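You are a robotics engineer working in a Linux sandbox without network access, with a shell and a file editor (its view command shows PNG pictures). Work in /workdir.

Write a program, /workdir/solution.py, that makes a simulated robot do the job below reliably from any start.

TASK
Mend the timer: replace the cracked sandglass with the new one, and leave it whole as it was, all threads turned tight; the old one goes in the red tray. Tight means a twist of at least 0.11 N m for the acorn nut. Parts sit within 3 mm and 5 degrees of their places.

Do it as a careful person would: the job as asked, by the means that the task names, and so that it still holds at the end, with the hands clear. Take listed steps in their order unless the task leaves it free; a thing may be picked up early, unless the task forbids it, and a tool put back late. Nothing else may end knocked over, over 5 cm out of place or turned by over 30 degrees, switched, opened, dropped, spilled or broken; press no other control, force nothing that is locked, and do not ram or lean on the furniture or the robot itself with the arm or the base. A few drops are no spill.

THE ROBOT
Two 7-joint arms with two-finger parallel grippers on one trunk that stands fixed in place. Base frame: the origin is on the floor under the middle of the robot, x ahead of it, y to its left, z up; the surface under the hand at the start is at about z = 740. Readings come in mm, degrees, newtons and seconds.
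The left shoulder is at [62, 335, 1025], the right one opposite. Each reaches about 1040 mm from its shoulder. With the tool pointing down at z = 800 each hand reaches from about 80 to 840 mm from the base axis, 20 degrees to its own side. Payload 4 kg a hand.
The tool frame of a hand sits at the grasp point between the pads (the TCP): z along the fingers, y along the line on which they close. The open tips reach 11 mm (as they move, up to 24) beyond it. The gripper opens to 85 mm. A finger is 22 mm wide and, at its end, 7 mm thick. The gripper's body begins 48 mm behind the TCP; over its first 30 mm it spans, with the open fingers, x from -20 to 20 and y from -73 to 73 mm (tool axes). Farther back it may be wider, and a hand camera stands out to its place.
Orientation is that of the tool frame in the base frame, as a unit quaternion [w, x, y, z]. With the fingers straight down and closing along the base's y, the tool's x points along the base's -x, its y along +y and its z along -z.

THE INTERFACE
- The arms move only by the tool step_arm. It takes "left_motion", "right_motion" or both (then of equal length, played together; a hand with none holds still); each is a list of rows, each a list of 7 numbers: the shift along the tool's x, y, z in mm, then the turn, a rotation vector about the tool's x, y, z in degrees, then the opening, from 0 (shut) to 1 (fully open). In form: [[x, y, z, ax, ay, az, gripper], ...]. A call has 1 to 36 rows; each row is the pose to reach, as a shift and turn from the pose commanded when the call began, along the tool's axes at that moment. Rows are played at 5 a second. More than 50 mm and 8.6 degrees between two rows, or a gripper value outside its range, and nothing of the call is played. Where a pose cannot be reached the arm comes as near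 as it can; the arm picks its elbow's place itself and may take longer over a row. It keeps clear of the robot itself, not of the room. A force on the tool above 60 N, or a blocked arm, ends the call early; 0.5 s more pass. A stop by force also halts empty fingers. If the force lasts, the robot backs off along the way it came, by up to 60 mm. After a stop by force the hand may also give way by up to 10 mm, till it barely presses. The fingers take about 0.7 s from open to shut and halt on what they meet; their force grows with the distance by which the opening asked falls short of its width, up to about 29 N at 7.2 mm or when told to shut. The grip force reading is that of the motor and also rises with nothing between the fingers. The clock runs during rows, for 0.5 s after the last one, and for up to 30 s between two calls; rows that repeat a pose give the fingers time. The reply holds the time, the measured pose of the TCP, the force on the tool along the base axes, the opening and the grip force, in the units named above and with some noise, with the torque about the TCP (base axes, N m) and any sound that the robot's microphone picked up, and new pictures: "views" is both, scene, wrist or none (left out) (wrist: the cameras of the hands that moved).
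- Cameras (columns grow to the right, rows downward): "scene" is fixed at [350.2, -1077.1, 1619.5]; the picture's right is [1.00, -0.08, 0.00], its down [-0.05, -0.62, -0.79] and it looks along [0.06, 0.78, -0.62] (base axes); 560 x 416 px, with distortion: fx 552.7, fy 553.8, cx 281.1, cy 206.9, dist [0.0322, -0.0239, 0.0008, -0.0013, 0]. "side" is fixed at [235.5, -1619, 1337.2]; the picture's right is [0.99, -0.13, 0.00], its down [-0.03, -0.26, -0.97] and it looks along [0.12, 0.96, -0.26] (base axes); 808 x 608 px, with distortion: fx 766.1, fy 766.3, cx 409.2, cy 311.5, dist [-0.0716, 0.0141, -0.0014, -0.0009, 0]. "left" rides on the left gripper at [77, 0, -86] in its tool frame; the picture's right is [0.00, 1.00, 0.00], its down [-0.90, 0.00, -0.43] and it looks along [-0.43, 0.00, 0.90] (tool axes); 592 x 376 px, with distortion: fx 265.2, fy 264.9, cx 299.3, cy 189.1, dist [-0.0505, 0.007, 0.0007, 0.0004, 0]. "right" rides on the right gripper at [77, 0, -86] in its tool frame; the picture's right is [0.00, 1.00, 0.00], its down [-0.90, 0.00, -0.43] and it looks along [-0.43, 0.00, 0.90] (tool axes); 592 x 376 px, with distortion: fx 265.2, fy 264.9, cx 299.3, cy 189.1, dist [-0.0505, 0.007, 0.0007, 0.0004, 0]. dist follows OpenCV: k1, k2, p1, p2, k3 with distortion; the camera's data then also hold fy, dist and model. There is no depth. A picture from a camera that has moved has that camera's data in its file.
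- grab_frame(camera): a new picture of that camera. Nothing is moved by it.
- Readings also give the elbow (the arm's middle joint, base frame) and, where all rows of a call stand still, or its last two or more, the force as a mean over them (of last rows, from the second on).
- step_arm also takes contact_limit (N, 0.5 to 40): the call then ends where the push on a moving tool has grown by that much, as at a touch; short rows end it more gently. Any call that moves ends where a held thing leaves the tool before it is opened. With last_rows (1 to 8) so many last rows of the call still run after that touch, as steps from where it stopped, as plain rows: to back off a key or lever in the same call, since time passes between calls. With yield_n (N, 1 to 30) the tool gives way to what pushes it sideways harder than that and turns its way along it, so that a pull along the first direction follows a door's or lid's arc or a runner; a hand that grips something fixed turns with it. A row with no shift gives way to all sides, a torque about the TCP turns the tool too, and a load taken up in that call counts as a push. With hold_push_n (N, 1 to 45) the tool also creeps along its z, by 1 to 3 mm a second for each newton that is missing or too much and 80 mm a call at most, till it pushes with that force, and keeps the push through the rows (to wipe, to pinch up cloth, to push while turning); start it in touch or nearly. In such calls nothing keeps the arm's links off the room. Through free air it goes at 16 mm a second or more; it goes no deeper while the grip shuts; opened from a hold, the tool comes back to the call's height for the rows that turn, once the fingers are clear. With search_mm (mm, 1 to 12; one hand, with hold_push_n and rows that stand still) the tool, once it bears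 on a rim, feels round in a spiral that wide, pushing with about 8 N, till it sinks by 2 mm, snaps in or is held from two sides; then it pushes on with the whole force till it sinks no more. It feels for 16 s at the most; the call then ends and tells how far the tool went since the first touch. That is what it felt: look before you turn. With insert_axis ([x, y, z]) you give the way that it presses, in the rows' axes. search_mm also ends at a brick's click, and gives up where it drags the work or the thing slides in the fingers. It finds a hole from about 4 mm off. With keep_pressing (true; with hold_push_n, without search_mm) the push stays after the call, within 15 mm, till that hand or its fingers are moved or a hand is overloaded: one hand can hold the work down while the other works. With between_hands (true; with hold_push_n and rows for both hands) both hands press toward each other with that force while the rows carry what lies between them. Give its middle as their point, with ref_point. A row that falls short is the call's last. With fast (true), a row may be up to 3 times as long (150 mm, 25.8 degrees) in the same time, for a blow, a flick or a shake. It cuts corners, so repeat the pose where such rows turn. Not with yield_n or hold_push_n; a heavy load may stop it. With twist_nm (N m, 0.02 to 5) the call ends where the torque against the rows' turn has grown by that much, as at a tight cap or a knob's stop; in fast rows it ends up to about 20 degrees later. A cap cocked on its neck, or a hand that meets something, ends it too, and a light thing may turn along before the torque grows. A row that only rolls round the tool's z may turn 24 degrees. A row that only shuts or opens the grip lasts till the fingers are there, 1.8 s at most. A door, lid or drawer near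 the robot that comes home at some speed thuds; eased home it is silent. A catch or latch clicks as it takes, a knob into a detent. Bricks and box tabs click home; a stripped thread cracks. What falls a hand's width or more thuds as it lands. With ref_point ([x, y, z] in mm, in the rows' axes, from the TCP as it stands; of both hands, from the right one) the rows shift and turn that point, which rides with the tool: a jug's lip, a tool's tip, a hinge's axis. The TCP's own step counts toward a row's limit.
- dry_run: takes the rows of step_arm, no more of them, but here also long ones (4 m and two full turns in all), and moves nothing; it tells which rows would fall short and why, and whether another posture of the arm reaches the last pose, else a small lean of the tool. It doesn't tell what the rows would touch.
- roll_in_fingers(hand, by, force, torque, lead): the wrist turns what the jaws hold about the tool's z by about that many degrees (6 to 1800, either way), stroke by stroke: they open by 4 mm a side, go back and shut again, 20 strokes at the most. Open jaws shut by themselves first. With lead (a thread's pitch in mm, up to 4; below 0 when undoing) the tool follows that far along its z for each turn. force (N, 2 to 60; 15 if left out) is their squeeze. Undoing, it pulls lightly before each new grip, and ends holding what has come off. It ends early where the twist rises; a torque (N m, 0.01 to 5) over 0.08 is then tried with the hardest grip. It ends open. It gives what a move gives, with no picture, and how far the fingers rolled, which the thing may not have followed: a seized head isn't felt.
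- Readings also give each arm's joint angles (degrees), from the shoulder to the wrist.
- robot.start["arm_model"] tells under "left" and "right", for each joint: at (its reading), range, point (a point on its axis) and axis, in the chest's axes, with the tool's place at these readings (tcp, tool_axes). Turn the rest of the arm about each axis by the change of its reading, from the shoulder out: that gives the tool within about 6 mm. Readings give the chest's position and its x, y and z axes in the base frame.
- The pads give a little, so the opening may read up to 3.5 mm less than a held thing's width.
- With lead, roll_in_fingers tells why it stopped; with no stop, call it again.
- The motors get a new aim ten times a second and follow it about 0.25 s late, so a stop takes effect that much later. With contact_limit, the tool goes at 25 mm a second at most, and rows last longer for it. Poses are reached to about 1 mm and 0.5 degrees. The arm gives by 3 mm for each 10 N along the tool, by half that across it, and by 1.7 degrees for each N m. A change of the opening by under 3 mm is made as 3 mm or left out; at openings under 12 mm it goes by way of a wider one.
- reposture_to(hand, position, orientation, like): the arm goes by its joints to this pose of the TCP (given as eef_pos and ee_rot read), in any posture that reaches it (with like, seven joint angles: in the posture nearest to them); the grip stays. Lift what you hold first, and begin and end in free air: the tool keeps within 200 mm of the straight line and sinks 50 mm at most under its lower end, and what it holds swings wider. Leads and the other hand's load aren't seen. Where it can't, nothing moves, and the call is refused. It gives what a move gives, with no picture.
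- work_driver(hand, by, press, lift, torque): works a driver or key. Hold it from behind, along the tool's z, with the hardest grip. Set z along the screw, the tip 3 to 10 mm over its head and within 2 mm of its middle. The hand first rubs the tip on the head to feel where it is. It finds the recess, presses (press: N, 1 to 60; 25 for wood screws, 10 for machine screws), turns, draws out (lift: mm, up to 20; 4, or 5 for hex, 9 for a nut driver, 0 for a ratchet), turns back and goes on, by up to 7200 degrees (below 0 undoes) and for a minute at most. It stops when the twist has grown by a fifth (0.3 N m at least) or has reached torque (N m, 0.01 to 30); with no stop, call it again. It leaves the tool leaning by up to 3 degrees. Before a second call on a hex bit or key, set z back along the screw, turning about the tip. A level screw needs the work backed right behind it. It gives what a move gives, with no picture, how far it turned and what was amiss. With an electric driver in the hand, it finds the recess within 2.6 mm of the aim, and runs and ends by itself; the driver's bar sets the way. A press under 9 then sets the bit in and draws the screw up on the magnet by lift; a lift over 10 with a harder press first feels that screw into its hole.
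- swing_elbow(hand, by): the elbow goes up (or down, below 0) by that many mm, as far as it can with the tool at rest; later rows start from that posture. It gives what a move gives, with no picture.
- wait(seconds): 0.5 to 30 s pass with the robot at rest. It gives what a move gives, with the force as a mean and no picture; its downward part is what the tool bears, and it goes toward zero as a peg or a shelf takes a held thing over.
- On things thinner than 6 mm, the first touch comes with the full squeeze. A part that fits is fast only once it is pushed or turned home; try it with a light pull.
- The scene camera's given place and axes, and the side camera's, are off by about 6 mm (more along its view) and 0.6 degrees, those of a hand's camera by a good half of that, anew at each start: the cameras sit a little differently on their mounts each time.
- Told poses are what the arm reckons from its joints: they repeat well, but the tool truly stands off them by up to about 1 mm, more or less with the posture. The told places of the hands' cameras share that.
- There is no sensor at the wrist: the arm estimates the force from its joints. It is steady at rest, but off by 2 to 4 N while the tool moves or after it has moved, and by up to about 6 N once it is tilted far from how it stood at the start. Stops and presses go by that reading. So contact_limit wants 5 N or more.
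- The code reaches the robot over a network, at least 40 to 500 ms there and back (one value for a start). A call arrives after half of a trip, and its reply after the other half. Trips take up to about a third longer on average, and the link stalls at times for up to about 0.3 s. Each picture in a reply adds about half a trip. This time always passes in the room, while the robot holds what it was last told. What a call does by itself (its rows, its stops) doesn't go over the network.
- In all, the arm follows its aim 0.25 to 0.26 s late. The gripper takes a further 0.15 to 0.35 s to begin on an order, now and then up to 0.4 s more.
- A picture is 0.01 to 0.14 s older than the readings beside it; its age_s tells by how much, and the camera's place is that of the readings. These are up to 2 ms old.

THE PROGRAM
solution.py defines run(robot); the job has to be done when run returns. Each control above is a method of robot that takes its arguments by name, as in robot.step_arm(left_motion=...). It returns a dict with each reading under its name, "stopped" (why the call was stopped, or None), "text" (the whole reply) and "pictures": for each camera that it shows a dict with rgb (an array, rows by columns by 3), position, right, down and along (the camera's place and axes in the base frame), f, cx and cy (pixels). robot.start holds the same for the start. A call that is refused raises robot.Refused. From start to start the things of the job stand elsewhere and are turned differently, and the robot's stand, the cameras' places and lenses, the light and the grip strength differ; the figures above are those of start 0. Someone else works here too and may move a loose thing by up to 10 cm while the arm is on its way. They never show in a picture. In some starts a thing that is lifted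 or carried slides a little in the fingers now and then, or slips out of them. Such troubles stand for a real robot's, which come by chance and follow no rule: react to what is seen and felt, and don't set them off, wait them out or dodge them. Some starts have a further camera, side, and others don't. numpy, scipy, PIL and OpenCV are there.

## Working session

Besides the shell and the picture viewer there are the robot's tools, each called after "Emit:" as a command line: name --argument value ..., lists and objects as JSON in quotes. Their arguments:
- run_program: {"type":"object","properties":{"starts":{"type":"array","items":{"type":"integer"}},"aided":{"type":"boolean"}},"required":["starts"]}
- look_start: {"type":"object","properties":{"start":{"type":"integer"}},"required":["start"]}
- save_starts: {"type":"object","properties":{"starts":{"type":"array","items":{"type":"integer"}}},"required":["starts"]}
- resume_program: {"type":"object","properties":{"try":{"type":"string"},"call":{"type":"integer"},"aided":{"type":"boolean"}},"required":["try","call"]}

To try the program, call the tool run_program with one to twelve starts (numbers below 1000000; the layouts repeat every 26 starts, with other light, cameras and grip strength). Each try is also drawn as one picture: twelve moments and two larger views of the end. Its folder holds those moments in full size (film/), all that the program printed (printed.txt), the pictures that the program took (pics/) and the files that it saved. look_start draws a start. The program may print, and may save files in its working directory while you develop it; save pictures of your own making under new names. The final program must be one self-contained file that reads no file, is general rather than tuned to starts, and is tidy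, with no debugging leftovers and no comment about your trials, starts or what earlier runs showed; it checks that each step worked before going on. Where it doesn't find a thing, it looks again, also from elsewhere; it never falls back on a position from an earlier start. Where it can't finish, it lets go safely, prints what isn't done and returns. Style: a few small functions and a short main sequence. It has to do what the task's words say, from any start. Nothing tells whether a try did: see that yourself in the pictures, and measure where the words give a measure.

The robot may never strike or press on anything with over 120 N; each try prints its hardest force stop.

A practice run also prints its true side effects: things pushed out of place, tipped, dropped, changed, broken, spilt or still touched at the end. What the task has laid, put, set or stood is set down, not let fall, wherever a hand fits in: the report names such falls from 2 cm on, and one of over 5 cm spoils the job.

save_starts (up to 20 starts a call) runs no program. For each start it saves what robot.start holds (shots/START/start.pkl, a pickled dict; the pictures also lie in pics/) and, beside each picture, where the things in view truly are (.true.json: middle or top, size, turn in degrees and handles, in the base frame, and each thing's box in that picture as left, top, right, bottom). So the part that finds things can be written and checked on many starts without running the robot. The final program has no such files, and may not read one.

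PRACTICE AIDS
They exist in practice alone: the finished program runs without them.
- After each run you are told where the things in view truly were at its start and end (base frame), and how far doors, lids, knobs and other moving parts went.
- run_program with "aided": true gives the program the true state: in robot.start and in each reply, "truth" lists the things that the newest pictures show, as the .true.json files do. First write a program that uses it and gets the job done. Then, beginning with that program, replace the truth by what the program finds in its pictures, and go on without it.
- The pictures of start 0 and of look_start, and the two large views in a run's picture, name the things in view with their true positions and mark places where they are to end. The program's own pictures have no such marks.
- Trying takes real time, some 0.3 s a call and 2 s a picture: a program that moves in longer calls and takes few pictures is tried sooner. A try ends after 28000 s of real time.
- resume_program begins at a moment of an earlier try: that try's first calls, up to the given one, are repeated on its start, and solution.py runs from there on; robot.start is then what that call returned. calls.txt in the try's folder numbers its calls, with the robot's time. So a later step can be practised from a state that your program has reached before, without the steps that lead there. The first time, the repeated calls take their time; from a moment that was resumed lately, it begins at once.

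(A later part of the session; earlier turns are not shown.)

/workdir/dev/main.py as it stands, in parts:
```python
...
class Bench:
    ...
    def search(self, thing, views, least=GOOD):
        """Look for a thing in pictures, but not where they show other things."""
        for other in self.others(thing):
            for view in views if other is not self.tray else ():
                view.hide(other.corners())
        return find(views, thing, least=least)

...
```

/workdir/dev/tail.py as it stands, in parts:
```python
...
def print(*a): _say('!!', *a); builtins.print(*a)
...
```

Emit:
run_program --starts '[30,57,58,68,44,73,24,65,63,52,61,33]' --aided true

```text
start 30: the program ran to its end; ended at 343 s after 139 calls; force stops 0; side effects: none; picture: runs/014_start30/film.png
truly, at the start (base frame, mm): sand timer frame middle [599.0, 76.0, 823.0], turned -100.0 degrees; new sandglass middle [329.0, 328.0, 765.0], turned -99.0 degrees; timer top plate middle [599.0, 76.0, 904.0], turned -100.0 degrees; acorn nut middle [649.0, 67.0, 909.0], turned -100.0 degrees; acorn nut middle [583.0, 123.0, 909.0], turned -100.0 degrees; acorn nut middle [567.0, 38.0, 909.0], turned -100.0 degrees; cracked sandglass middle [599.0, 76.0, 823.0], turned -100.0 degrees; red tray top [437.0, -210.0, 744.0], turned -107.0 degrees; glass board middle [487.0, 255.0, 744.0], turned -88.0 degrees; red tray middle [437.0, -210.0, 755.0], turned -107.0 degrees
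truly, at the end (base frame, mm): sand timer frame middle [599.0, 76.0, 823.0], turned -100.0 degrees; new sandglass middle [329.0, 328.0, 765.0], turned -99.0 degrees; timer top plate middle [599.0, 76.0, 904.0], turned -100.0 degrees; acorn nut middle [649.0, 67.0, 909.0], turned -100.0 degrees; acorn nut middle [583.0, 123.0, 909.0], turned -100.0 degrees; acorn nut middle [567.0, 38.0, 909.0], turned -100.0 degrees; cracked sandglass middle [599.0, 76.0, 823.0], turned -100.0 degrees; red tray top [437.0, -210.0, 744.0], turned -107.0 degrees; glass board middle [487.0, 255.0, 744.0], turned -88.0 degrees
stand_new_glass: the new sandglass has moved
stand_new_glass: the new sandglass has moved
stand_new_glass: the new sandglass has moved
stand_new_glass: the new sandglass has moved
stand_new_glass: the new sandglass has moved
stand_new_glass: the new sandglass has moved
stand_new_glass: the new sandglass has moved
stand_new_glass: the new sandglass has moved
Not done: stand new glass, draw timer near, unscrew, remove plate, discard old glass, insert new glass, replace plate, screw on, return timer

start 57: the program ran to its end; ended at 355 s after 139 calls; force stops 0; side effects: none; picture: runs/014_start57/film.png
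truly, at the start (base frame, mm): sand timer frame middle [377.0, 19.0, 823.0], turned -143.0 degrees; new sandglass middle [328.0, 310.0, 765.0], turned 84.0 degrees; timer top plate middle [377.0, 20.0, 904.0], turned -143.0 degrees; acorn nut middle [407.0, -21.0, 909.0], turned -143.0 degrees; acorn nut middle [396.0, 65.0, 909.0], turned -143.0 degrees; acorn nut middle [327.0, 13.0, 909.0], turned -143.0 degrees; cracked sandglass middle [377.0, 19.0, 823.0], turned -143.0 degrees; red tray top [469.0, -237.0, 744.0], turned -90.0 degrees; red tray middle [469.0, -237.0, 755.0], turned -90.0 degrees; glass board middle [482.0, 259.0, 744.0], turned -94.0 degrees
truly, at the end (base frame, mm): sand timer frame middle [377.0, 19.0, 823.0], turned -143.0 degrees; new sandglass middle [328.0, 310.0, 765.0], turned 84.0 degrees; timer top plate middle [377.0, 20.0, 904.0], turned -143.0 degrees; acorn nut middle [407.0, -21.0, 909.0], turned -143.0 degrees; acorn nut middle [396.0, 65.0, 909.0], turned -143.0 degrees; acorn nut middle [327.0, 13.0, 909.0], turned -143.0 degrees; cracked sandglass middle [377.0, 19.0, 823.0], turned -143.0 degrees; red tray top [469.0, -237.0, 744.0], turned -90.0 degrees; glass board middle [482.0, 259.0, 744.0], turned -94.0 degrees; sand timer leaflet middle [803.0, 9.0, 873.0], turned -86.0 degrees
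stand_new_glass: the new sandglass has moved
stand_new_glass: the new sandglass has moved
stand_new_glass: the new sandglass has moved
stand_new_glass: the new sandglass has moved
stand_new_glass: the new sandglass has moved
stand_new_glass: the new sandglass has moved
stand_new_glass: the new sandglass has moved
stand_new_glass: the new sandglass has moved
Not done: stand new glass, draw timer near, unscrew, remove plate, discard old glass, insert new glass, replace plate, screw on, return timer

start 58: the program ran to its end; ended at 859 s after 383 calls; force stops 0; side effects: none; picture: runs/014_start58/film.png
truly, at the start (base frame, mm): sand timer frame middle [510.0, -5.0, 823.0], turned -70.0 degrees; new sandglass middle [375.0, 209.0, 765.0], turned -90.0 degrees; timer top plate middle [510.0, -5.0, 904.0], turned -70.0 degrees; acorn nut middle [557.0, 12.0, 909.0], turned -70.0 degrees; acorn nut middle [472.0, 27.0, 909.0], turned -70.0 degrees; acorn nut middle [502.0, -54.0, 909.0], turned -70.0 degrees; cracked sandglass middle [510.0, -5.0, 823.0], turned -70.0 degrees; red tray top [533.0, -250.0, 744.0], turned -80.0 degrees; red tray middle [533.0, -250.0, 755.0], turned -80.0 degrees
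truly, at the end (base frame, mm): sand timer frame middle [509.0, -11.0, 823.0], turned -68.0 degrees; new sandglass middle [375.0, 209.0, 765.0], turned -90.0 degrees; timer top plate middle [444.0, 464.0, 760.0], turned -71.0 degrees; acorn nut middle [348.0, -124.0, 751.0], turned -113.0 degrees; acorn nut middle [373.0, -180.0, 751.0], turned -113.0 degrees; acorn nut middle [548.0, 349.0, 751.0], turned -52.0 degrees; cracked sandglass middle [531.0, -250.0, 809.0], turned -81.0 degrees; red tray top [533.0, -250.0, 744.0], turned -80.0 degrees; glass board middle [529.0, 195.0, 744.0], turned -83.0 degrees
stand_new_glass: the new sandglass has moved
stand_new_glass: the new sandglass has moved
insert_new_glass: the new sandglass has moved
insert_new_glass: the new sandglass has moved
insert_new_glass: the new sandglass has moved
insert_new_glass: the new sandglass has moved
insert_new_glass: the new sandglass has moved
insert_new_glass: the new sandglass has moved
insert_new_glass: the new sandglass has moved
insert_new_glass: the new sandglass has moved
Not done: insert new glass, replace plate, screw on, return timer

start 68: the program ran to its end; ended at 1205 s after 575 calls; force stops 0; side effects: none; picture: runs/014_start68/film.png
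truly, at the start (base frame, mm): sand timer frame middle [633.0, -16.0, 823.0], turned -84.0 degrees; new sandglass middle [490.0, 102.0, 765.0], turned 13.0 degrees; timer top plate middle [633.0, -16.0, 904.0], turned -84.0 degrees; acorn nut middle [683.0, -10.0, 909.0], turned -84.0 degrees; acorn nut middle [604.0, 24.0, 909.0], turned -84.0 degrees; acorn nut middle [613.0, -62.0, 909.0], turned -84.0 degrees; cracked sandglass middle [633.0, -16.0, 823.0], turned -84.0 degrees; red tray top [511.0, -237.0, 744.0], turned -129.0 degrees; red tray middle [511.0, -237.0, 755.0], turned -129.0 degrees
truly, at the end (base frame, mm): sand timer frame middle [635.0, -17.0, 823.0], turned -83.0 degrees; new sandglass middle [635.0, -16.0, 823.0], turned -154.0 degrees; timer top plate middle [635.0, -17.0, 904.0], turned -83.0 degrees; acorn nut middle [684.0, -11.0, 909.0], turned 38.0 degrees; acorn nut middle [605.0, 24.0, 909.0], turned 32.0 degrees; acorn nut middle [615.0, -62.0, 909.0], turned 13.0 degrees; cracked sandglass middle [509.0, -236.0, 809.0], turned -83.0 degrees; red tray top [511.0, -237.0, 744.0], turned -129.0 degrees; glass board middle [500.0, 260.0, 744.0], turned -83.0 degrees
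The timer is mended.

start 44: the program ran to its end; ended at 493 s after 186 calls; force stops 0; side effects: timer nut on the floor; picture: runs/014_start44/film.png
truly, at the start (base frame, mm): sand timer frame middle [627.0, 154.0, 823.0], turned -69.0 degrees; new sandglass middle [385.0, 380.0, 765.0], turned -103.0 degrees; timer top plate middle [627.0, 154.0, 904.0], turned -69.0 degrees; acorn nut middle [674.0, 171.0, 909.0], turned -69.0 degrees; acorn nut middle [589.0, 186.0, 909.0], turned -69.0 degrees; acorn nut middle [619.0, 105.0, 909.0], turned -69.0 degrees; cracked sandglass middle [627.0, 154.0, 823.0], turned -69.0 degrees; red tray top [538.0, -145.0, 744.0], turned -76.0 degrees; red tray middle [538.0, -145.0, 755.0], turned -76.0 degrees
truly, at the end (base frame, mm): sand timer frame middle [625.0, 155.0, 823.0], turned -68.0 degrees; new sandglass middle [385.0, 380.0, 765.0], turned -103.0 degrees; timer top plate middle [625.0, 155.0, 904.0], turned -68.0 degrees; acorn nut middle [672.0, 173.0, 909.0], turned -68.0 degrees; acorn nut middle [484.0, 87.0, 11.0], turned 84.0 degrees; acorn nut middle [618.0, 105.0, 909.0], turned -68.0 degrees; cracked sandglass middle [625.0, 155.0, 823.0], turned -68.0 degrees; red tray top [538.0, -145.0, 744.0], turned -76.0 degrees; red tray middle [538.0, -145.0, 755.0], turned -76.0 degrees; glass board middle [539.0, 340.0, 744.0], turned -96.0 degrees
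stand_new_glass: the new sandglass has moved
unscrew: the acorn nut slipped out of the fingers
unscrew: the acorn nut has moved
unscrew: the acorn nut has moved
unscrew: the acorn nut has moved
unscrew: the acorn nut has moved
unscrew: the acorn nut has moved
unscrew: the acorn nut has moved
unscrew: the acorn nut has moved
Not done: unscrew, remove plate, discard old glass, insert new glass, replace plate, screw on, return timer

start 73: the program ran to its end; ended at 1587 s after 694 calls; force stops 0; side effects: none; picture: runs/014_start73/film.png
truly, at the start (base frame, mm): sand timer frame middle [629.0, 29.0, 823.0], turned -104.0 degrees; new sandglass middle [383.0, 270.0, 765.0], turned -81.0 degrees; timer top plate middle [629.0, 29.0, 904.0], turned -104.0 degrees; acorn nut middle [678.0, 17.0, 909.0], turned -104.0 degrees; acorn nut middle [615.0, 77.0, 909.0], turned -104.0 degrees; acorn nut middle [594.0, -7.0, 909.0], turned -104.0 degrees; cracked sandglass middle [629.0, 29.0, 823.0], turned -104.0 degrees; red tray top [493.0, -212.0, 744.0], turned -72.0 degrees; glass board middle [535.0, 300.0, 744.0], turned -90.0 degrees
truly, at the end (base frame, mm): sand timer frame middle [625.0, 40.0, 823.0], turned -98.0 degrees; new sandglass middle [625.0, 40.0, 823.0], turned 23.0 degrees; timer top plate middle [625.0, 40.0, 904.0], turned -98.0 degrees; acorn nut middle [674.0, 33.0, 909.0], turned 133.0 degrees; acorn nut middle [606.0, 86.0, 909.0], turned 11.0 degrees; acorn nut middle [594.0, 1.0, 909.0], turned -4.0 degrees; cracked sandglass middle [492.0, -209.0, 809.0], turned -82.0 degrees; red tray top [493.0, -212.0, 744.0], turned -72.0 degrees; glass board middle [535.0, 300.0, 744.0], turned -90.0 degrees
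stand_new_glass: the new sandglass has moved
insert_new_glass: the new sandglass has moved
insert_new_glass: the new sandglass has moved
insert_new_glass: the new sandglass has moved
screw_on: the acorn nut slipped out of the fingers
screw_on: the acorn nut slipped out of the fingers
screw_on: the acorn nut slipped out of the fingers
The timer is mended.

start 24: the program ran to its end; ended at 839 s after 362 calls; force stops 0; side effects: none; picture: runs/014_start24/film.png
truly, at the start (base frame, mm): sand timer frame middle [692.0, 113.0, 823.0], turned -118.0 degrees; new sandglass middle [619.0, 334.0, 813.0], turned -120.0 degrees; timer top plate middle [692.0, 113.0, 904.0], turned -118.0 degrees; acorn nut middle [736.0, 90.0, 909.0], turned -118.0 degrees; acorn nut middle [690.0, 163.0, 909.0], turned -118.0 degrees; acorn nut middle [650.0, 87.0, 909.0], turned -118.0 degrees; cracked sandglass middle [692.0, 113.0, 823.0], turned -118.0 degrees; red tray top [574.0, -109.0, 744.0], turned -120.0 degrees; red tray middle [574.0, -109.0, 755.0], turned -120.0 degrees; glass board middle [565.0, 352.0, 744.0], turned -95.0 degrees
truly, at the end (base frame, mm): sand timer frame middle [660.0, 126.0, 823.0], turned -116.0 degrees; new sandglass middle [619.0, 334.0, 813.0], turned -120.0 degrees; timer top plate middle [612.0, 560.0, 760.0], turned -67.0 degrees; acorn nut middle [433.0, 135.0, 751.0], turned -133.0 degrees; acorn nut middle [444.0, 228.0, 751.0], turned -118.0 degrees; acorn nut middle [443.0, 24.0, 751.0], turned -140.0 degrees; cracked sandglass middle [585.0, -98.0, 809.0], turned 175.0 degrees; red tray top [574.0, -109.0, 744.0], turned -120.0 degrees; red tray middle [574.0, -109.0, 755.0], turned -120.0 degrees
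unscrew: the acorn nut slipped out of the fingers
discard_old_glass: the old sandglass is not in the tray
discard_old_glass: the hand does not get to the old sandglass
discard_old_glass: the hand does not get to the old sandglass
discard_old_glass: the hand does not get to the old sandglass
discard_old_glass: the hand does not get to the old sandglass
discard_old_glass: the hand does not get to the old sandglass
discard_old_glass: the hand does not get to the old sandglass
discard_old_glass: the hand does not get to the old sandglass
Not done: discard old glass, insert new glass, replace plate, screw on, return timer

start 65: the program ran to its end; ended at 1206 s after 531 calls; force stops 0; side effects: none; picture: runs/014_start65/film.png
truly, at the start (base frame, mm): sand timer frame middle [623.0, 121.0, 823.0], turned -111.0 degrees; new sandglass middle [585.0, 364.0, 813.0], turned -143.0 degrees; timer top plate middle [623.0, 121.0, 904.0], turned -111.0 degrees; acorn nut middle [670.0, 103.0, 909.0], turned -111.0 degrees; acorn nut middle [615.0, 170.0, 909.0], turned -111.0 degrees; acorn nut middle [584.0, 89.0, 909.0], turned -111.0 degrees; cracked sandglass middle [623.0, 121.0, 823.0], turned -111.0 degrees; red tray top [522.0, -107.0, 744.0], turned -85.0 degrees; glass board middle [539.0, 340.0, 744.0], turned -80.0 degrees; red tray middle [522.0, -107.0, 755.0], turned -85.0 degrees
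truly, at the end (base frame, mm): sand timer frame middle [620.0, 122.0, 823.0], turned -109.0 degrees; new sandglass middle [620.0, 123.0, 823.0], turned 109.0 degrees; timer top plate middle [620.0, 123.0, 904.0], turned -110.0 degrees; acorn nut middle [668.0, 106.0, 909.0], turned -5.0 degrees; acorn nut middle [611.0, 172.0, 909.0], turned -6.0 degrees; acorn nut middle [583.0, 90.0, 909.0], turned 11.0 degrees; cracked sandglass middle [525.0, -108.0, 809.0], turned -76.0 degrees; red tray top [522.0, -107.0, 744.0], turned -85.0 degrees; red tray middle [522.0, -107.0, 755.0], turned -85.0 degrees; glass board middle [539.0, 340.0, 744.0], turned -80.0 degrees
screw_on: the acorn nut slipped out of the fingers
The timer is mended.

start 63: the program ran to its end; ended at 1125 s after 520 calls; force stops 0; side effects: none; picture: runs/014_start63/film.png
truly, at the start (base frame, mm): sand timer frame middle [533.0, 217.0, 823.0], turned -136.0 degrees; new sandglass middle [512.0, 392.0, 813.0], turned 128.0 degrees; timer top plate middle [533.0, 217.0, 904.0], turned -136.0 degrees; acorn nut middle [567.0, 181.0, 909.0], turned -136.0 degrees; acorn nut middle [547.0, 265.0, 909.0], turned -136.0 degrees; acorn nut middle [484.0, 205.0, 909.0], turned -136.0 degrees; cracked sandglass middle [533.0, 217.0, 823.0], turned -136.0 degrees; red tray top [453.0, -61.0, 744.0], turned -59.0 degrees; red tray middle [453.0, -61.0, 755.0], turned -59.0 degrees; glass board middle [462.0, 413.0, 744.0], turned -94.0 degrees
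truly, at the end (base frame, mm): sand timer frame middle [536.0, 222.0, 823.0], turned -141.0 degrees; new sandglass middle [536.0, 222.0, 823.0], turned 108.0 degrees; timer top plate middle [536.0, 223.0, 904.0], turned -141.0 degrees; acorn nut middle [567.0, 183.0, 909.0], turned -49.0 degrees; acorn nut middle [554.0, 269.0, 909.0], turned -44.0 degrees; acorn nut middle [487.0, 214.0, 909.0], turned -50.0 degrees; cracked sandglass middle [452.0, -62.0, 809.0], turned 165.0 degrees; red tray top [453.0, -61.0, 744.0], turned -59.0 degrees; red tray middle [453.0, -61.0, 755.0], turned -59.0 degrees
screw_on: the nut is not between the fingers
The timer is mended.

start 52: the program ran to its end; ended at 1095 s after 531 calls; force stops 0; side effects: none; picture: runs/014_start52/film.png
truly, at the start (base frame, mm): sand timer frame middle [346.0, -36.0, 823.0], turned -133.0 degrees; new sandglass middle [542.0, 189.0, 813.0], turned 55.0 degrees; timer top plate middle [346.0, -36.0, 904.0], turned -133.0 degrees; acorn nut middle [382.0, -71.0, 909.0], turned -133.0 degrees; acorn nut middle [357.0, 12.0, 909.0], turned -133.0 degrees; acorn nut middle [298.0, -51.0, 909.0], turned -133.0 degrees; cracked sandglass middle [346.0, -36.0, 823.0], turned -133.0 degrees; red tray top [473.0, -296.0, 744.0], turned -90.0 degrees; red tray middle [473.0, -296.0, 755.0], turned -90.0 degrees; glass board middle [492.0, 192.0, 744.0], turned -80.0 degrees
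truly, at the end (base frame, mm): sand timer frame middle [345.0, -38.0, 823.0], turned -138.0 degrees; new sandglass middle [346.0, -39.0, 823.0], turned -80.0 degrees; timer top plate middle [345.0, -39.0, 904.0], turned -138.0 degrees; acorn nut middle [378.0, -76.0, 909.0], turned -42.0 degrees; acorn nut middle [361.0, 9.0, 909.0], turned -38.0 degrees; acorn nut middle [296.0, -49.0, 909.0], turned -48.0 degrees; cracked sandglass middle [470.0, -296.0, 809.0], turned -86.0 degrees; red tray top [473.0, -296.0, 744.0], turned -90.0 degrees; glass board middle [492.0, 192.0, 744.0], turned -80.0 degrees; red tray middle [473.0, -296.0, 755.0], turned -90.0 degrees
screw_on: the fingers did not close on the part
The timer is mended.

start 61: the program ran to its end; ended at 1072 s after 516 calls; force stops 0; side effects: none; picture: runs/014_start61/film.png
truly, at the start (base frame, mm): sand timer frame middle [452.0, -37.0, 823.0], turned -159.0 degrees; new sandglass middle [616.0, 194.0, 813.0], turned -19.0 degrees; timer top plate middle [451.0, -37.0, 904.0], turned -159.0 degrees; acorn nut middle [470.0, -84.0, 909.0], turned -159.0 degrees; acorn nut middle [483.0, 2.0, 909.0], turned -159.0 degrees; acorn nut middle [402.0, -30.0, 909.0], turned -159.0 degrees; cracked sandglass middle [452.0, -37.0, 823.0], turned -159.0 degrees; red tray top [538.0, -280.0, 744.0], turned -88.0 degrees; glass board middle [566.0, 198.0, 744.0], turned -90.0 degrees; red tray middle [538.0, -280.0, 755.0], turned -88.0 degrees
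truly, at the end (base frame, mm): sand timer frame middle [455.0, -38.0, 823.0], turned -153.0 degrees; new sandglass middle [455.0, -38.0, 823.0], turned -52.0 degrees; timer top plate middle [455.0, -39.0, 904.0], turned -153.0 degrees; acorn nut middle [478.0, -83.0, 909.0], turned -40.0 degrees; acorn nut middle [482.0, 3.0, 909.0], turned -38.0 degrees; acorn nut middle [405.0, -36.0, 909.0], turned -42.0 degrees; cracked sandglass middle [538.0, -280.0, 809.0], turned 160.0 degrees; red tray top [538.0, -280.0, 744.0], turned -88.0 degrees; glass board middle [566.0, 198.0, 744.0], turned -90.0 degrees
The timer is mended.

start 33: the program ran to its end; ended at 1170 s after 563 calls; force stops 0; side effects: none; picture: runs/014_start33/film.png
truly, at the start (base frame, mm): sand timer frame middle [517.0, 45.0, 823.0], turned -116.0 degrees; new sandglass middle [666.0, 301.0, 813.0], turned -147.0 degrees; timer top plate middle [516.0, 45.0, 904.0], turned -116.0 degrees; acorn nut middle [562.0, 23.0, 909.0], turned -116.0 degrees; acorn nut middle [513.0, 95.0, 909.0], turned -116.0 degrees; acorn nut middle [475.0, 17.0, 909.0], turned -116.0 degrees; cracked sandglass middle [517.0, 45.0, 823.0], turned -116.0 degrees; red tray top [607.0, -206.0, 744.0], turned -109.0 degrees; red tray middle [607.0, -206.0, 755.0], turned -109.0 degrees
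truly, at the end (base frame, mm): sand timer frame middle [509.0, 47.0, 823.0], turned -114.0 degrees; new sandglass middle [509.0, 47.0, 823.0], turned 98.0 degrees; timer top plate middle [509.0, 46.0, 904.0], turned -114.0 degrees; acorn nut middle [554.0, 27.0, 909.0], turned 5.0 degrees; acorn nut middle [503.0, 96.0, 909.0], turned 9.0 degrees; acorn nut middle [468.0, 17.0, 909.0], turned 0.0 degrees; cracked sandglass middle [606.0, -203.0, 809.0], turned -75.0 degrees; red tray top [607.0, -206.0, 744.0], turned -109.0 degrees
screw_on: the acorn nut has moved
screw_on: the acorn nut slipped out of the fingers
The timer is mended.
```

```bash
cd /workdir/runs; head -50 014_start30/log.txt | cut -c1-220; echo; sed -n 1,200p 014_start44/log.txt | cut -c1-220 | sed -n 14,90p
```

```text
0 /workdir/runs/014_start30 [464.1, 283.1, 1099.0] [-19.5, 16.0, -35.4, 81.1, 9.2, 85.8, 164.6]
3 == calibrate_camera 3
22  find timer 3 0 >0.35 0.7s True [601.8  76.8 741.6   0.    0.   19.7] m 0.30 err [2.8 0.8 1.6] tilt 0 dyaw -0.3
26  find timer 1 0 >0.84 1.6s False
26  #4 spot timer [601.   75.8 741.7  19.5] m 0.08 err [ 2.  -0.2  1.7] tilt 0 dyaw -0.5 hand [601.5  76.4 964. ] 45 0 j3 -21.9
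29 mount [ 2.4  2.4  9.4 -2.5 -1.   2. ] 0.73
32 mount [ 3.7  1.7  9.  -2.7 -0.6  1.8] 0.70
36 mount [ 4.   2.1  9.2 -1.6 -0.7  2.8] 0.67
40 mount [ 4.   2.1  9.2 -1.7 -1.   5.5] 0.69
40 == find_parts 41
40  find tray 3 0 >0.35 0.2s True [ 438.4 -209.   740.     0.     0.    73. ] m 0.88 err [1.4 1.  0. ] tilt 0
40  find new sandglass 3 0 >0.35 2.3s True [367.9 323.9 766.3  90.    0.  259.2] m 0.67 err [0.5 3.2 1.3] tilt 90
40 == stand_new_glass 44
46  find new sandglass 1 0 >0.76 1.3s False
46  #9 spot new sandglass [366.3 323.1 766.3 260.7] m 0.18 err [-1.2  1.4  1.3] tilt 90 hand [292.  339.4 965.1] 227 -0 j3 39.7
46   room new sandglass 352 30.0 -> -8
46   room new sandglass 172 30.0 -> 33
46  take new sandglass wrist 172 lean 30.0 lies True
57  find new sandglass 1 0 >0.50 0.8s False
72  find new sandglass 3 0 >0.35 2.3s True [368.  323.8 766.3  90.    0.  261. ] m 0.66 err [0.4 1.9 1.3] tilt 90
72  #13 spot new sandglass [368.  323.8 766.3 261. ] m 0.15 err [0.4 1.9 1.3] tilt 90 hand [ 454.8  415.6 1129.9] 78 -0 j3 37.7
72 !! stand_new_glass: the new sandglass has moved
84  find new sandglass 1 0 >0.74 1.1s False
84  #14 spot new sandglass [366.1 322.9 766.2 260.7] m 0.18 err [-1.3  1.2  1.2] tilt 90 hand [289.2 335.2 964.8] 230 -0 j3 15.3
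84   room new sandglass 352 30.0 -> -8
84   room new sandglass 172 30.0 -> 33
84  take new sandglass wrist 172 lean 30.0 lies True
94  find new sandglass 1 0 >0.50 0.3s False
109  find new sandglass 3 0 >0.35 1.8s True [367.8 324.  766.   90.    0.  260.8] m 0.69 err [0.3 2.2 1. ] tilt 90
109  #18 spot new sandglass [367.8 324.  766.  260.8] m 0.30 err [0.3 2.2 1. ] tilt 90 hand [ 489.2  330.1 1129.4] 90 -0 j3 -6.5
109 !! stand_new_glass: the new sandglass has moved
120  find new sandglass 1 0 >0.76 1.3s False
120  #19 spot new sandglass [366.3 322.9 766.  260.7] m 0.17 err [-1.2  1.2  1. ] tilt 90 hand [289.4 336.8 966.1] 229 0 j3 14.7
120   room new sandglass 352 30.0 -> -8
120   room new sandglass 172 30.0 -> 33
120  take new sandglass wrist 172 lean 30.0 lies True
131  find new sandglass 1 0 >0.50 0.5s False
146  find new sandglass 3 0 >0.35 2.4s True [366.8 324.1 766.   90.    0.  260.8] m 0.66 err [-0.7  2.3  1. ] tilt 90
146  #23 spot new sandglass [366.8 324.1 766.  260.8] m 0.32 err [-0.7  2.3  1. ] tilt 90 hand [ 526.   415.3 1130.3] 79 0 j3 0.9
146 !! stand_new_glass: the new sandglass has moved
157  find new sandglass 1 0 >0.74 1.2s False
157  #24 spot new sandglass [366.3 323.2 766.  260.7] m 0.17 err [-1.2  1.5  1. ] tilt 90 hand [288.9 337.1 965.8] 229 -0 j3 14.8
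157   room new sandglass 352 30.0 -> -8
157   room new sandglass 172 30.0 -> 33
157  take new sandglass wrist 172 lean 30.0 lies True
168  find new sandglass 1 0 >0.50 0.5s False
183  find new sandglass 3 0 >0.35 2.4s True [367.8 323.7 766.2  90.    0.  261.4] m 0.66 err [0.2 1.6 1.2] tilt 90
183  #28 spot new sandglass [367.8 323.7 766.2 261.4] m 0.18 err [0.2 1.6 1.2] tilt 90 hand [ 441.3  380.2 1129.7] 82 0 j3 3.6
183 !! stand_new_glass: the new sandglass has moved
195  find new sandglass 1 0 >0.74 1.1s False

57  find new sandglass 1 0 >0.74 1.4s False
57  #9 spot new sandglass [424.3 370.6 764.7 256.6] m 0.20 err [ 1.4 -0.4 -0.3] tilt 90 hand [349.  388.6 964.6] 215 0 j3 38.4
57   room new sandglass 340 30.0 -> -5
57   room new sandglass 160 30.0 -> 30
57  take new sandglass wrist 160 lean 30.0 lies True
68  find new sandglass 1 0 >0.50 1.0s True [423.6 371.6 766.1   0.    0.  256.6] m 0.68 err [38.6 -8.4 40.1] tilt 90
68  #10 spot new sandglass [423.6 371.6 766.1 256.6] m 0.08 err [38.6 -8.4 40.1] tilt 90 hand [348.4 389.8 817.6] 155 30 j3 22.9
68 !! stand_new_glass: the new sandglass has moved
79 == draw_timer_near 87
79 == unscrew 87
84  find timer 1 0 >0.81 1.6s False
84  #11 spot timer [628.5 153.2 739.8  50.5] m 0.11 err [ 1.5 -0.8 -0.2] tilt 0 dyaw -0.5 hand [590.  185.5 964.8] 36 0 j3 -26.3
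87  find timer 1 0 >0.86 1.5s False
87  #12 spot timer [628.1 153.3 739.8  50.5] m 0.10 err [ 1.1 -0.7 -0.2] tilt 0 dyaw -0.5 hand [589.4 184.5 945.6] 36 0 j3 -26.1
87    zfit -0.11 m 0.71
91  find timer 1 0 >0.83 1.5s False
91  #13 spot timer [628.4 153.4 739.8  50.2] m 0.11 err [ 1.4 -0.6 -0.2] tilt 0 dyaw -0.8 hand [589.3 185.3 922.8] 36 0 j3 -25.8
108  find timer 1 0 >0.85 1.4s False
108  #14 spot timer [627.7 153.5 739.9  50.3] m 0.07 err [ 0.7 -0.5 -0.1] tilt 0 dyaw 0.3 hand [590.2 185.5 924.6] 36 0 j3 -73.6
126  find timer 1 0 >0.89 1.6s False
126  #15 spot timer [627.6 153.4 739.9  50.3] m 0.08 err [ 0.6 -0.6 -0.1] tilt 0 dyaw -0.7 hand [589.7 186.4 924.8] 36 0 j3 -67.0
144  find timer 1 0 >0.82 1.5s False
144  #16 spot timer [627.3 154.3 739.9  51. ] m 0.08 err [ 0.3 -0.7 -0.1] tilt 0 dyaw -0.0 hand [588.7 185.6 926.4] 36 0 j3 -70.8
163  find timer 1 0 >0.88 1.5s False
163  #17 spot timer [627.1 154.1 739.8  50.7] m 0.08 err [ 1.1 -0.9 -0.2] tilt 0 dyaw -0.3 hand [589.1 186.6 926.7] 36 0 j3 -67.6
181  find timer 1 0 >0.90 1.5s False
181  #18 spot timer [626.9 154.2 739.7  50.8] m 0.09 err [ 0.9 -0.8 -0.3] tilt 0 dyaw -0.2 hand [588.5 186.4 926.9] 36 0 j3 -71.0
198  find timer 1 0 >0.87 1.5s False
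198  #19 spot timer [626.2 154.1 740.1  51.6] m 0.10 err [ 0.2 -0.9  0.1] tilt 0 dyaw -0.4 hand [588.7 185.5 928.5] 36 0 j3 -67.6
216  find timer 1 0 >0.88 1.5s False
216  #20 spot timer [625.8 154.  739.9  51.7] m 0.09 err [ 0.8 -1.  -0.1] tilt 0 dyaw -0.3 hand [587.5 185.2 928.8] 36 -0 j3 -67.7
235    SOUND ['heard: thud']
235    stop [419.1, 100.0, 965.1] [-0.1, 0.6, 0.4] stopped in row 20 (left hand): the held thing left the tool; the commanded pose is now the measured one 
235 !! unscrew: the acorn nut slipped out of the fingers
236    SOUND ['heard: thud, thud']
243  find acorn nut 1 0 >0.50 0.9s True [317.6 424.8 750.5  90.    0.  207. ] m 0.49 err [-354.6  252.2 -158.5] tilt 0
243  #21 spot acorn nut [317.6 424.8 750.5 207. ] m 0.37 err [-354.6  252.2 -158.5] tilt 0 hand [419.  100.4 965.2] 180 0 j3 -2.6
248  find acorn nut 1 0 >0.50 0.9s True [318.1 381.8 750.5  90.    0.  350.8] m 0.62 err [-300.   276.3 -158.5] tilt 0
248  #22 spot acorn nut [318.1 381.8 750.5 350.8] m 0.44 err [-300.   276.3 -158.5] tilt 0 hand [317.6 424.3 964.9] 180 0 j3 21.5
251  find acorn nut 1 0 >0.76 0.9s False
251  #23 spot acorn nut [319.  384.8 750.5 351.3] m 0.43 err [-299.1  279.3 -158.5] tilt 0 hand [317.9 381.8 964.7] 180 -0 j3 16.4
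251   room acorn nut 69 30.0 -> 7
251   room acorn nut 159 30.0 -> -32
251   room acorn nut 249 30.0 -> 18
251   room acorn nut 339 30.0 -> -5
251  take acorn nut wrist 69 lean 30.0 lies True
264  find acorn nut 1 0 >0.50 0.6s True [452.  368.7 750.5  90.    0.  305.6] m 0.89 err [-220.4  195.4 -158.5] tilt 0
264  #24 spot acorn nut [452.  368.7 750.5 305.6] m 0.89 err [-220.4  195.4 -158.5] tilt 0 hand [317.4 372.2 818.4] 72 30 j3 5.0
264 !! unscrew: the acorn nut has moved
277  find acorn nut 1 0 >0.50 0.6s True [437.6 355.8 750.5  90.    0.   -5.6] m 0.79 err [-234.5  182.3 -158.5] tilt 0
277  #25 spot acorn nut [437.6 355.8 750.5  -5.6] m 0.78 err [-234.5  182.3 -158.5] tilt 0 hand [450.7 369.8 964.9] 180 0 j3 10.6
280  find acorn nut 1 0 >0.62 0.6s True [437.9 356.7 750.5  90.    0.   -4.3] m 0.76 err [-234.1  183.2 -158.5] tilt 0
280  #26 spot acorn nut [437.9 356.7 750.5  -4.3] m 0.76 err [-234.1  183.2 -158.5] tilt 0 hand [438.1 355.2 965.3] 180 -0 j3 9.8
280   room acorn nut 82 30.0 -> -12
280   room acorn nut 172 30.0 -> -12
280   room acorn nut 262 30.0 -> -20
280   room acorn nut 352 30.0 -> -20
280  take acorn nut wrist 82 lean 30.0 lies True
292  find acorn nut 1 0 >0.50 0.9s False
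307  find acorn nut 3 0 >0.35 1.7s True [320.7 406.1 750.5  90.    0.  268.2] m 0.43 err [-351.8  233.1 -158.5] tilt 0
307  #30 spot acorn nut [320.7 406.1 750.5 268.2] m 0.44 err [-351.8  233.1 -158.5] tilt 0 hand [ 454.8  415.4 1130.5] 78 0 j3 0.1
307 !! unscrew: the acorn nut has moved
320  find acorn nut 1 0 >0.70 0.9s False
320  #31 spot acorn nut [320.6 403.3 750.5 268. ] m 0.34 err [-351.9  230.3 -158.5] tilt 0 hand [320.3 407.1 965.9] 180 -0 j3 18.2
320   room acorn nut 342 30.0 -> -6
320   room acorn nut 72 30.0 -> 8
320   room acorn nut 162 30.0 -> -24
320   room acorn nut 252 30.0 -> 17
320  take acorn nut wrist 252 lean 30.0 lies True
332  find acorn nut 1 0 >0.50 0.9s True [465.2 352.7 750.5  90.    0.  297.4] m 0.70 err [-207.2  179.5 -158.5] tilt 0
332  #32 spot acorn nut [465.2 352.7 750.5 297.4] m 0.69 err [-207.2  179.5 -158.5] tilt 0 hand [321.3 414.6 818. ] 250 30 j3 28.1
332 !! unscrew: the acorn nut has moved
347  find acorn nut 1 0 >0.50 0.6s True [319.8 404.2 750.5  90.    0.  149.1] m 0.59 err [-351.9  231.7 -158.5] tilt 0
347  #33 spot acorn nut [319.8 404.2 750.5 149.1] m 0.00 err [-351.9  231.7 -158.5] tilt 0 hand [464.8 353.6 965.9] 180 0 j3 11.0
350  find acorn nut 1 0 >0.61 0.9s True [319.  382.9 750.5  90.    0.   -2.4] m 0.62 err [-299.   277.4 -158.5] tilt 0
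350  #34 spot acorn nut [319.  382.9 750.5  -2.4] m 0.35 err [-299.   277.4 -158.5] tilt 0 hand [319.9 404.2 964.2] 180 -0 j3 16.0
353  find acorn nut 1 0 >0.76 0.9s False
```

```bash
cd /workdir/runs; for s in 73 65 33 24; do echo "=== $s"; grep -v "find timer 1" 014_start$s/log.txt | grep -B7 -A9 "slipped" | cut -c1-200; done
```

```text
=== 73
1207  #119 spot acorn nut [ 415.    16.3  750.5 -158.5] m 0.92 err [-1.   0.3  0. ] tilt 0 hand [415.5  14.8 964.9] 180 -0 j3 20.7
1207   room acorn nut 180 0 -> 35
1207  take acorn nut wrist 180 lean 0 lies False
1216  #120 spot acorn nut [ 415.4   16.2  750.5 -158.5] m 0.91 err [-0.6  0.2  0. ] tilt 0 hand [413.9  16.6 815.7] 180 0 j3 17.2
1222  #121 held acorn nut [ 0.5  0.1 14.7] [750.5   0.    0. ] m 0.95 err [-1.5 -0.   0. ] tilt 0
1230    SOUND ['heard: thud']
1230    stop [517.3, 28.7, 964.8] [-0.4, 0.8, -0.7] stopped in row 10 (left hand): the held thing left the tool; the commanded pose is now the measured one 
1230 !! screw_on: the acorn nut slipped out of the fingers
1239    zfit -0.30 m 0.08
1239    zfit -0.26 m 0.06
1239    zfit -0.05 m 0.06
1239  find acorn nut 1 158 >0.55 0.9s True [ 571.2 -124.4  908.5   90.     0.   180.3] m 0.60 err [ -17.8 -124.9   -0.5] tilt 0
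1242  find acorn nut 1 0 >0.50 0.7s False
1254  find acorn nut 3 0 >0.35 0.4s True [507.3  14.8 750.5   0.    0.  180.3] m 0.85 err [-0.7  0.8  0. ] tilt 0
1254  #126 spot acorn nut [507.3  14.8 750.5 180.3] m 0.82 err [-0.7  0.8  0. ] tilt 0 hand [ 455.3  414.6 1130. ] 78 0 j3 2.4
1259  #127 spot acorn nut [506.5  15.  750.5 180.3] m 0.89 err [-1.5  1.   0. ] tilt 0 hand [506.   15.2 964.5] 180 0 j3 2.7
1259   room acorn nut 180 0 -> -8
1259  take acorn nut wrist 110 lean 30.0 lies False
1269  #128 spot acorn nut [507.4  14.6 750.5 180.3] m 0.90 err [-0.6  0.6  0. ] tilt 0 hand [504.1   3.8 818.3] 112 30 j3 -1.9
1275  #129 held acorn nut [-1.8  0.3 21.7] [750.5   0.    0. ] m 0.95 err [-0.2 -0.1  0. ] tilt 0
1280    SOUND ['heard: thud']
1280    stop [504.5, 2.6, 927.4] [0.0, 0.6, -0.2] stopped in row 8 (left hand): the held thing left the tool; the commanded pose is now the measured one 
1280 !! screw_on: the acorn nut slipped out of the fingers
1291    zfit -0.16 m 0.08
1291    zfit -0.19 m 0.07
1291    zfit -0.00 m 0.05
1291  find acorn nut 1 158 >0.55 0.9s True [ 571.1 -124.8  908.5   90.     0.   181.3] m 0.60 err [ -17.9 -125.3   -0.5] tilt 0
1294  find acorn nut 1 0 >0.50 0.9s False
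1307  find acorn nut 3 0 >0.35 2.2s True [406.8 -25.8 750.5  90.    0.  299.4] m 0.62 err [ 0.4 -1.  -0.5] tilt 90
1307  #134 spot acorn nut [406.8 -25.8 750.5 299.4] m 0.55 err [ 0.4 -1.  -0.5] tilt 90 hand [ 488.3  330.2 1131.2] 90 -0 j3 3.9
1313  find acorn nut 1 0 >0.78 0.9s False
1313  #135 spot acorn nut [406.7 -25.  750.5 299.3] m 0.48 err [ 0.3 -0.3 -0.5] tilt 90 hand [406.5 -25.5 962.8] 180 0 j3 1.3
--
1361  #139 spot acorn nut [515.4 451.5 750.5   0. ] m 0.84 err [-0.6 -0.5  0. ] tilt 0 hand [516.9 451.7 965. ] 180 0 j3 35.1
1361   room acorn nut 180 0 -> 35
1361  take acorn nut wrist 180 lean 0 lies False
1370  #140 spot acorn nut [515.6 451.5 750.5   0. ] m 0.91 err [-0.4 -0.5  0. ] tilt 0 hand [514.5 451.4 815.5] 180 -0 j3 30.0
1376  #141 held acorn nut [ 0.1 -0.  14.8] [750.5   0.    0. ] m 0.95 err [-0.4  0.1  0. ] tilt 0
1382    SOUND ['heard: thud']
1382    stop [515.1, 451.4, 965.0] [0.9, -0.3, 0.4] stopped in row 10 (left hand): the held thing left the tool; the commanded pose is now the measured one 
1382 !! screw_on: the acorn nut slipped out of the fingers
1391  find acorn nut 1 0 >0.50 0.2s True [456.1 506.2 750.5   0.    0.    0. ] m 0.86 err [-0.9  0.2  0. ] tilt 0
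1391  #142 spot acorn nut [456.1 506.2 750.5   0. ] m 0.86 err [-0.9  0.2  0. ] tilt 0 hand [514.2 451.9 964.1] 180 0 j3 16.1
1394  #143 spot acorn nut [456.1 506.1 750.5   0. ] m 0.89 err [-0.9  0.1  0. ] tilt 0 hand [455.5 505.4 965.1] 180 -0 j3 19.5
1394   room acorn nut 180 0 -> 35
1394  take acorn nut wrist 180 lean 0 lies False
1402  #144 spot acorn nut [456.9 505.5 750.5   0. ] m 0.91 err [-0.1 -0.5  0. ] tilt 0 hand [456.4 505.7 815.5] 180 0 j3 15.0
1408  #145 held acorn nut [ 0.2  0.4 14.2] [750.5   0.    0. ] m 0.95 err [-0.5 -0.9  0. ] tilt 1
1418    zfit -1.14 m 0.81
1418  #146 held acorn nut [ 0.2  0.4 15.3] [948.8  -0.2   0.2] m 0.81 err [-0.3 -1.4 -0.7] tilt 1
=== 65
816 == screw_on 1132
819  #81 spot acorn nut [ 395.4   40.4  750.5 -159.9] m 0.85 err [-0.6  1.4  0. ] tilt 0 hand [395.7  39.1 965. ] 180 -0 j3 23.2
819   room acorn nut 180 0 -> 35
819  take acorn nut wrist 180 lean 0 lies False
828  #82 spot acorn nut [ 395.6   39.6  750.5 -159.9] m 0.89 err [-0.4  0.6  0. ] tilt 0 hand [395.8  41.  815.5] 180 -0 j3 18.9
834  #83 held acorn nut [ 0.1  0.  14.6] [750.5   0.    0. ] m 0.94 err [-0.4  0.2  0. ] tilt 0
838    stop [395.9, 39.5, 867.6] [-0.3, 1.2, 1.2] stopped in row 5 (left hand): the held thing left the tool; the commanded pose is now the measured one 
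838 !! screw_on: the acorn nut slipped out of the fingers
847  #84 spot acorn nut [ 395.4   37.9  750.5 -159.9] m 0.81 err [-0.6 -0.1  0. ] tilt 0 hand [396.1  39.2 964.9] 180 -0 j3 -5.2
847   room acorn nut 180 0 -> 35
847  take acorn nut wrist 180 lean 0 lies False
856  #85 spot acorn nut [ 395.9   37.7  750.5 -159.9] m 0.94 err [-0.1 -0.3  0. ] tilt 0 hand [396.2  38.7 815.5] 180 -0 j3 -4.5
862  #86 held acorn nut [-0.6 -0.1 15.3] [750.5   0.    0. ] m 0.96 err [0.1 0.7 0. ] tilt 0
872    zfit 0.73 m 0.73
872  #87 held acorn nut [-0.6 -0.1 14.6] [949.1  -0.5   0.3] m 0.73 err [0.1 0.4 0.6] tilt 1
872  #87 spot timer [620.2 123.2 739.8  10.6] m 0.13 err [ 0.2  0.2 -0.2] tilt 0 dyaw 0.6 hand [620.2 123.1 963.7] 300 0 j3 27.3
876    zfit -0.58 m 0.86
=== 33
800 == screw_on 1119
804  #87 spot acorn nut [ 484.5  368.2  750.5 -101.7] m 0.84 err [-1.5  1.2  0. ] tilt 0 hand [485.1 368.7 964.3] 180 0 j3 53.6
804   room acorn nut 180 0 -> 35
804  take acorn nut wrist 180 lean 0 lies False
812  #88 spot acorn nut [ 485.1  367.7  750.5 -101.7] m 0.89 err [-0.9  0.7  0. ] tilt 0 hand [484.1 369.  815.7] 180 -0 j3 42.9
818  #89 held acorn nut [-0.   0.3 14.6] [750.5   0.    0. ] m 0.95 err [-0.9  0.1  0. ] tilt 0
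820    stop [485.6, 367.6, 787.5] [-0.7, -2.2, -0.7] stopped in row 10 (left hand): the held thing left the tool; the commanded pose is now the measured one 
820 !! screw_on: the acorn nut slipped out of the fingers
833  find acorn nut 1 0 >0.50 0.1s True [ 473.3  369.7  750.5    0.     0.  -101.8] m 0.92 err [-1.7  0.7  0. ] tilt 0
833  #90 spot acorn nut [ 473.3  369.7  750.5 -101.8] m 0.92 err [-1.7  0.7  0. ] tilt 0 hand [484.9 367.1 964.6] 180 -0 j3 13.1
834  #91 spot acorn nut [ 473.5  369.7  750.5 -101.8] m 0.83 err [-1.5  0.7  0. ] tilt 0 hand [473.1 369.4 966. ] 180 0 j3 13.4
834   room acorn nut 180 0 -> 35
834  take acorn nut wrist 180 lean 0 lies False
842  #92 spot acorn nut [ 474.1  369.5  750.5 -101.8] m 0.87 err [-0.9  0.5  0. ] tilt 0 hand [473.5 370.6 815.5] 180 0 j3 10.2
848  #93 held acorn nut [ 0.4 -0.  15.2] [750.5   0.    0. ] m 0.93 err [-1.1  0.3  0. ] tilt 0
857    zfit -0.99 m 0.91
857  #94 held acorn nut [ 0.4 -0.  16.2] [948.    0.2  -0.1] m 0.91 err [-0.4 -0.9 -1.5] tilt 0
=== 24
471  #39 spot timer [659.8 126.8 740.    4.6] m 0.76 err [-0.2 -0.2 -0. ] tilt 0 dyaw 0.6 hand [705.2 105.4 925.3] 36 0 j3 -36.2
488  #40 spot timer [659.8 126.8 739.8   4.5] m 0.18 err [-0.2 -0.2 -0.2] tilt 0 dyaw 0.5 hand [705.4 106.3 927.3] 36 -0 j3 -35.8
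507  #41 spot timer [659.7 127.  739.7   4.5] m 0.83 err [-0.3 -0.  -0.3] tilt 0 dyaw 0.5 hand [704.3 105.4 927.8] 36 -0 j3 -37.6
525  #42 spot timer [659.9 125.9 739.8   4.1] m 0.83 err [-0.1 -0.1 -0.2] tilt 0 dyaw 0.1 hand [705.2 105.2 928.2] 36 0 j3 -36.9
541  #43 spot timer [659.7 126.  739.8   4.1] m 0.77 err [-0.3 -0.  -0.2] tilt 0 dyaw 0.1 hand [704.5 104.4 929.3] 36 0 j3 -32.1
558    SOUND ['heard: thud']
558    stop [432.2, 136.1, 965.2] [-0.2, -0.1, -2.1] stopped in row 22 (left hand): the held thing left the tool; the commanded pose is now the measured one 
558 !! unscrew: the acorn nut slipped out of the fingers
566  find acorn nut 1 0 >0.50 0.1s True [ 486.8  203.4  750.5    0.     0.  -151.9] m 0.90 err [-0.2  1.4  0. ] tilt 0
566  #44 spot acorn nut [ 486.8  203.4  750.5 -151.9] m 0.93 err [-0.2  1.4  0. ] tilt 0 hand [431.8 136.4 965.3] 180 0 j3 -3.4
568  #45 spot acorn nut [ 486.2  202.9  750.5 -151.9] m 0.80 err [-0.8  0.9  0. ] tilt 0 hand [486.6 203.4 964.7] 180 -0 j3 1.0
568   room acorn nut 180 0 -> 20
568  take acorn nut wrist 180 lean 0 lies False
576  #46 spot acorn nut [ 486.6  202.1  750.5 -151.9] m 0.89 err [-0.4  0.1  0. ] tilt 0 hand [486.5 202.6 815.4] 180 0 j3 0.5
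583  #47 held acorn nut [-0.   0.2 15. ] [750.5   0.    0. ] m 0.95 err [-0.1 -0.3  0. ] tilt 0
593    zfit 0.27 m 0.95
593  #48 held acorn nut [-0.   0.2 14.7] [791.1   0.1  -0.2] m 0.95 err [-1.3  0.1 -0.4] tilt 0
```

```bash
cd /workdir/runs; python3 - <<'E'
import glob,re,numpy as np
for f in sorted(glob.glob('014_*/log.txt')+glob.glob('012_*/log.txt')):
    picks=[]; cur=None
    for l in open(f):
        m=re.search(r'held ([a-z ]+) \[([^\]]*)\]',l)
        if m:
            v=np.array(m[2].split(),float)
            if cur is None or cur[0]!=m[1]: cur=[m[1],[]]; picks.append(cur)
            cur[1].append(v)
        if ' take ' in l or '==' in l or '!!' in l:
            if 'slipped' in l: picks.append(['SLIP',[np.zeros(3)]])
            cur=None
    print(f[:11],' '.join('%s:%.0f'%(n.split()[0][:3],np.abs(np.array(v)-v[0]).max()) for n,v in picks))
E
```

```text
012_start24 tim:2 aco:0 aco:0 aco:0 SLI:0 top:0 old:4 new:1 top:1 aco:1 aco:0 aco:1 tim:3
012_start52 aco:0 aco:0 aco:0 top:0 old:5 new:1 top:0 aco:2 aco:0 aco:1
012_start55 aco:0 aco:0 aco:0 top:0 old:0 new:1 top:0 aco:1 aco:2 aco:1
012_start56 new:1 aco:0 aco:0 aco:0 top:0 old:4 new:1 top:0 aco:1 aco:0 aco:1
012_start57 new:2 new:0 new:0 aco:0 aco:0 aco:0 top:0 old:4 new:90 top:1 aco:1 aco:1 aco:1
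012_start58 new:1 aco:0 aco:0 aco:0 top:0 old:1 new:1 top:1 aco:1 aco:1 aco:1
012_start61 aco:0 aco:0 aco:0 top:1 old:4 new:1 top:1 aco:3 aco:1 aco:0
012_start63 aco:0 aco:0 aco:0 top:0 old:0 new:1 top:1 aco:0 aco:0 aco:0
012_start65 aco:0 aco:0 aco:0 top:0 old:3 new:5 top:1 aco:0 aco:1 aco:0
012_start68 new:4 tim:1 aco:0 aco:0 aco:0 top:0 old:5 old:4 new:1 top:1 aco:1 aco:1 aco:0 tim:1
012_start73 new:1 tim:0 aco:0 aco:0 aco:0 top:2 old:4 new:1 top:1 top:1 aco:0 SLI:0 aco:0 SLI:0 aco:0 SLI:0
012_start76 tim:0 aco:0 aco:0 aco:0 top:0 old:4 new:1 top:0 aco:1 aco:1 aco:1 tim:1
014_start24 tim:2 aco:0 aco:0 SLI:0 aco:0 top:0 old:2
014_start30 
014_start33 aco:0 aco:0 aco:0 top:0 old:1 new:7 top:0 aco:1 aco:0 SLI:0 aco:1 aco:1
014_start44 SLI:0
014_start52 aco:0 aco:0 aco:0 top:0 old:4 new:0 top:0 aco:1 aco:0 aco:0
014_start57 
014_start58 aco:0 aco:0 aco:0 top:0 old:4
014_start61 aco:0 aco:0 aco:0 top:1 old:4 new:1 top:1 aco:0 aco:1 aco:0
014_start63 aco:0 aco:0 aco:0 top:0 old:0 new:1 top:0 aco:1 aco:1 aco:1
014_start65 aco:0 aco:0 aco:0 top:0 old:3 new:2 top:1 aco:1 aco:0 SLI:0 aco:1 aco:0
014_start68 new:0 tim:0 aco:0 aco:0 aco:0 top:0 old:5 new:1 top:1 aco:1 aco:0 aco:1 tim:1
014_start73 tim:0 aco:0 aco:0 aco:0 top:0 old:4 new:1 new:1 new:1 top:2 aco:1 aco:1 aco:0 SLI:0 aco:0 SLI:0 aco:0 aco:0 SLI:0 aco:1
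```

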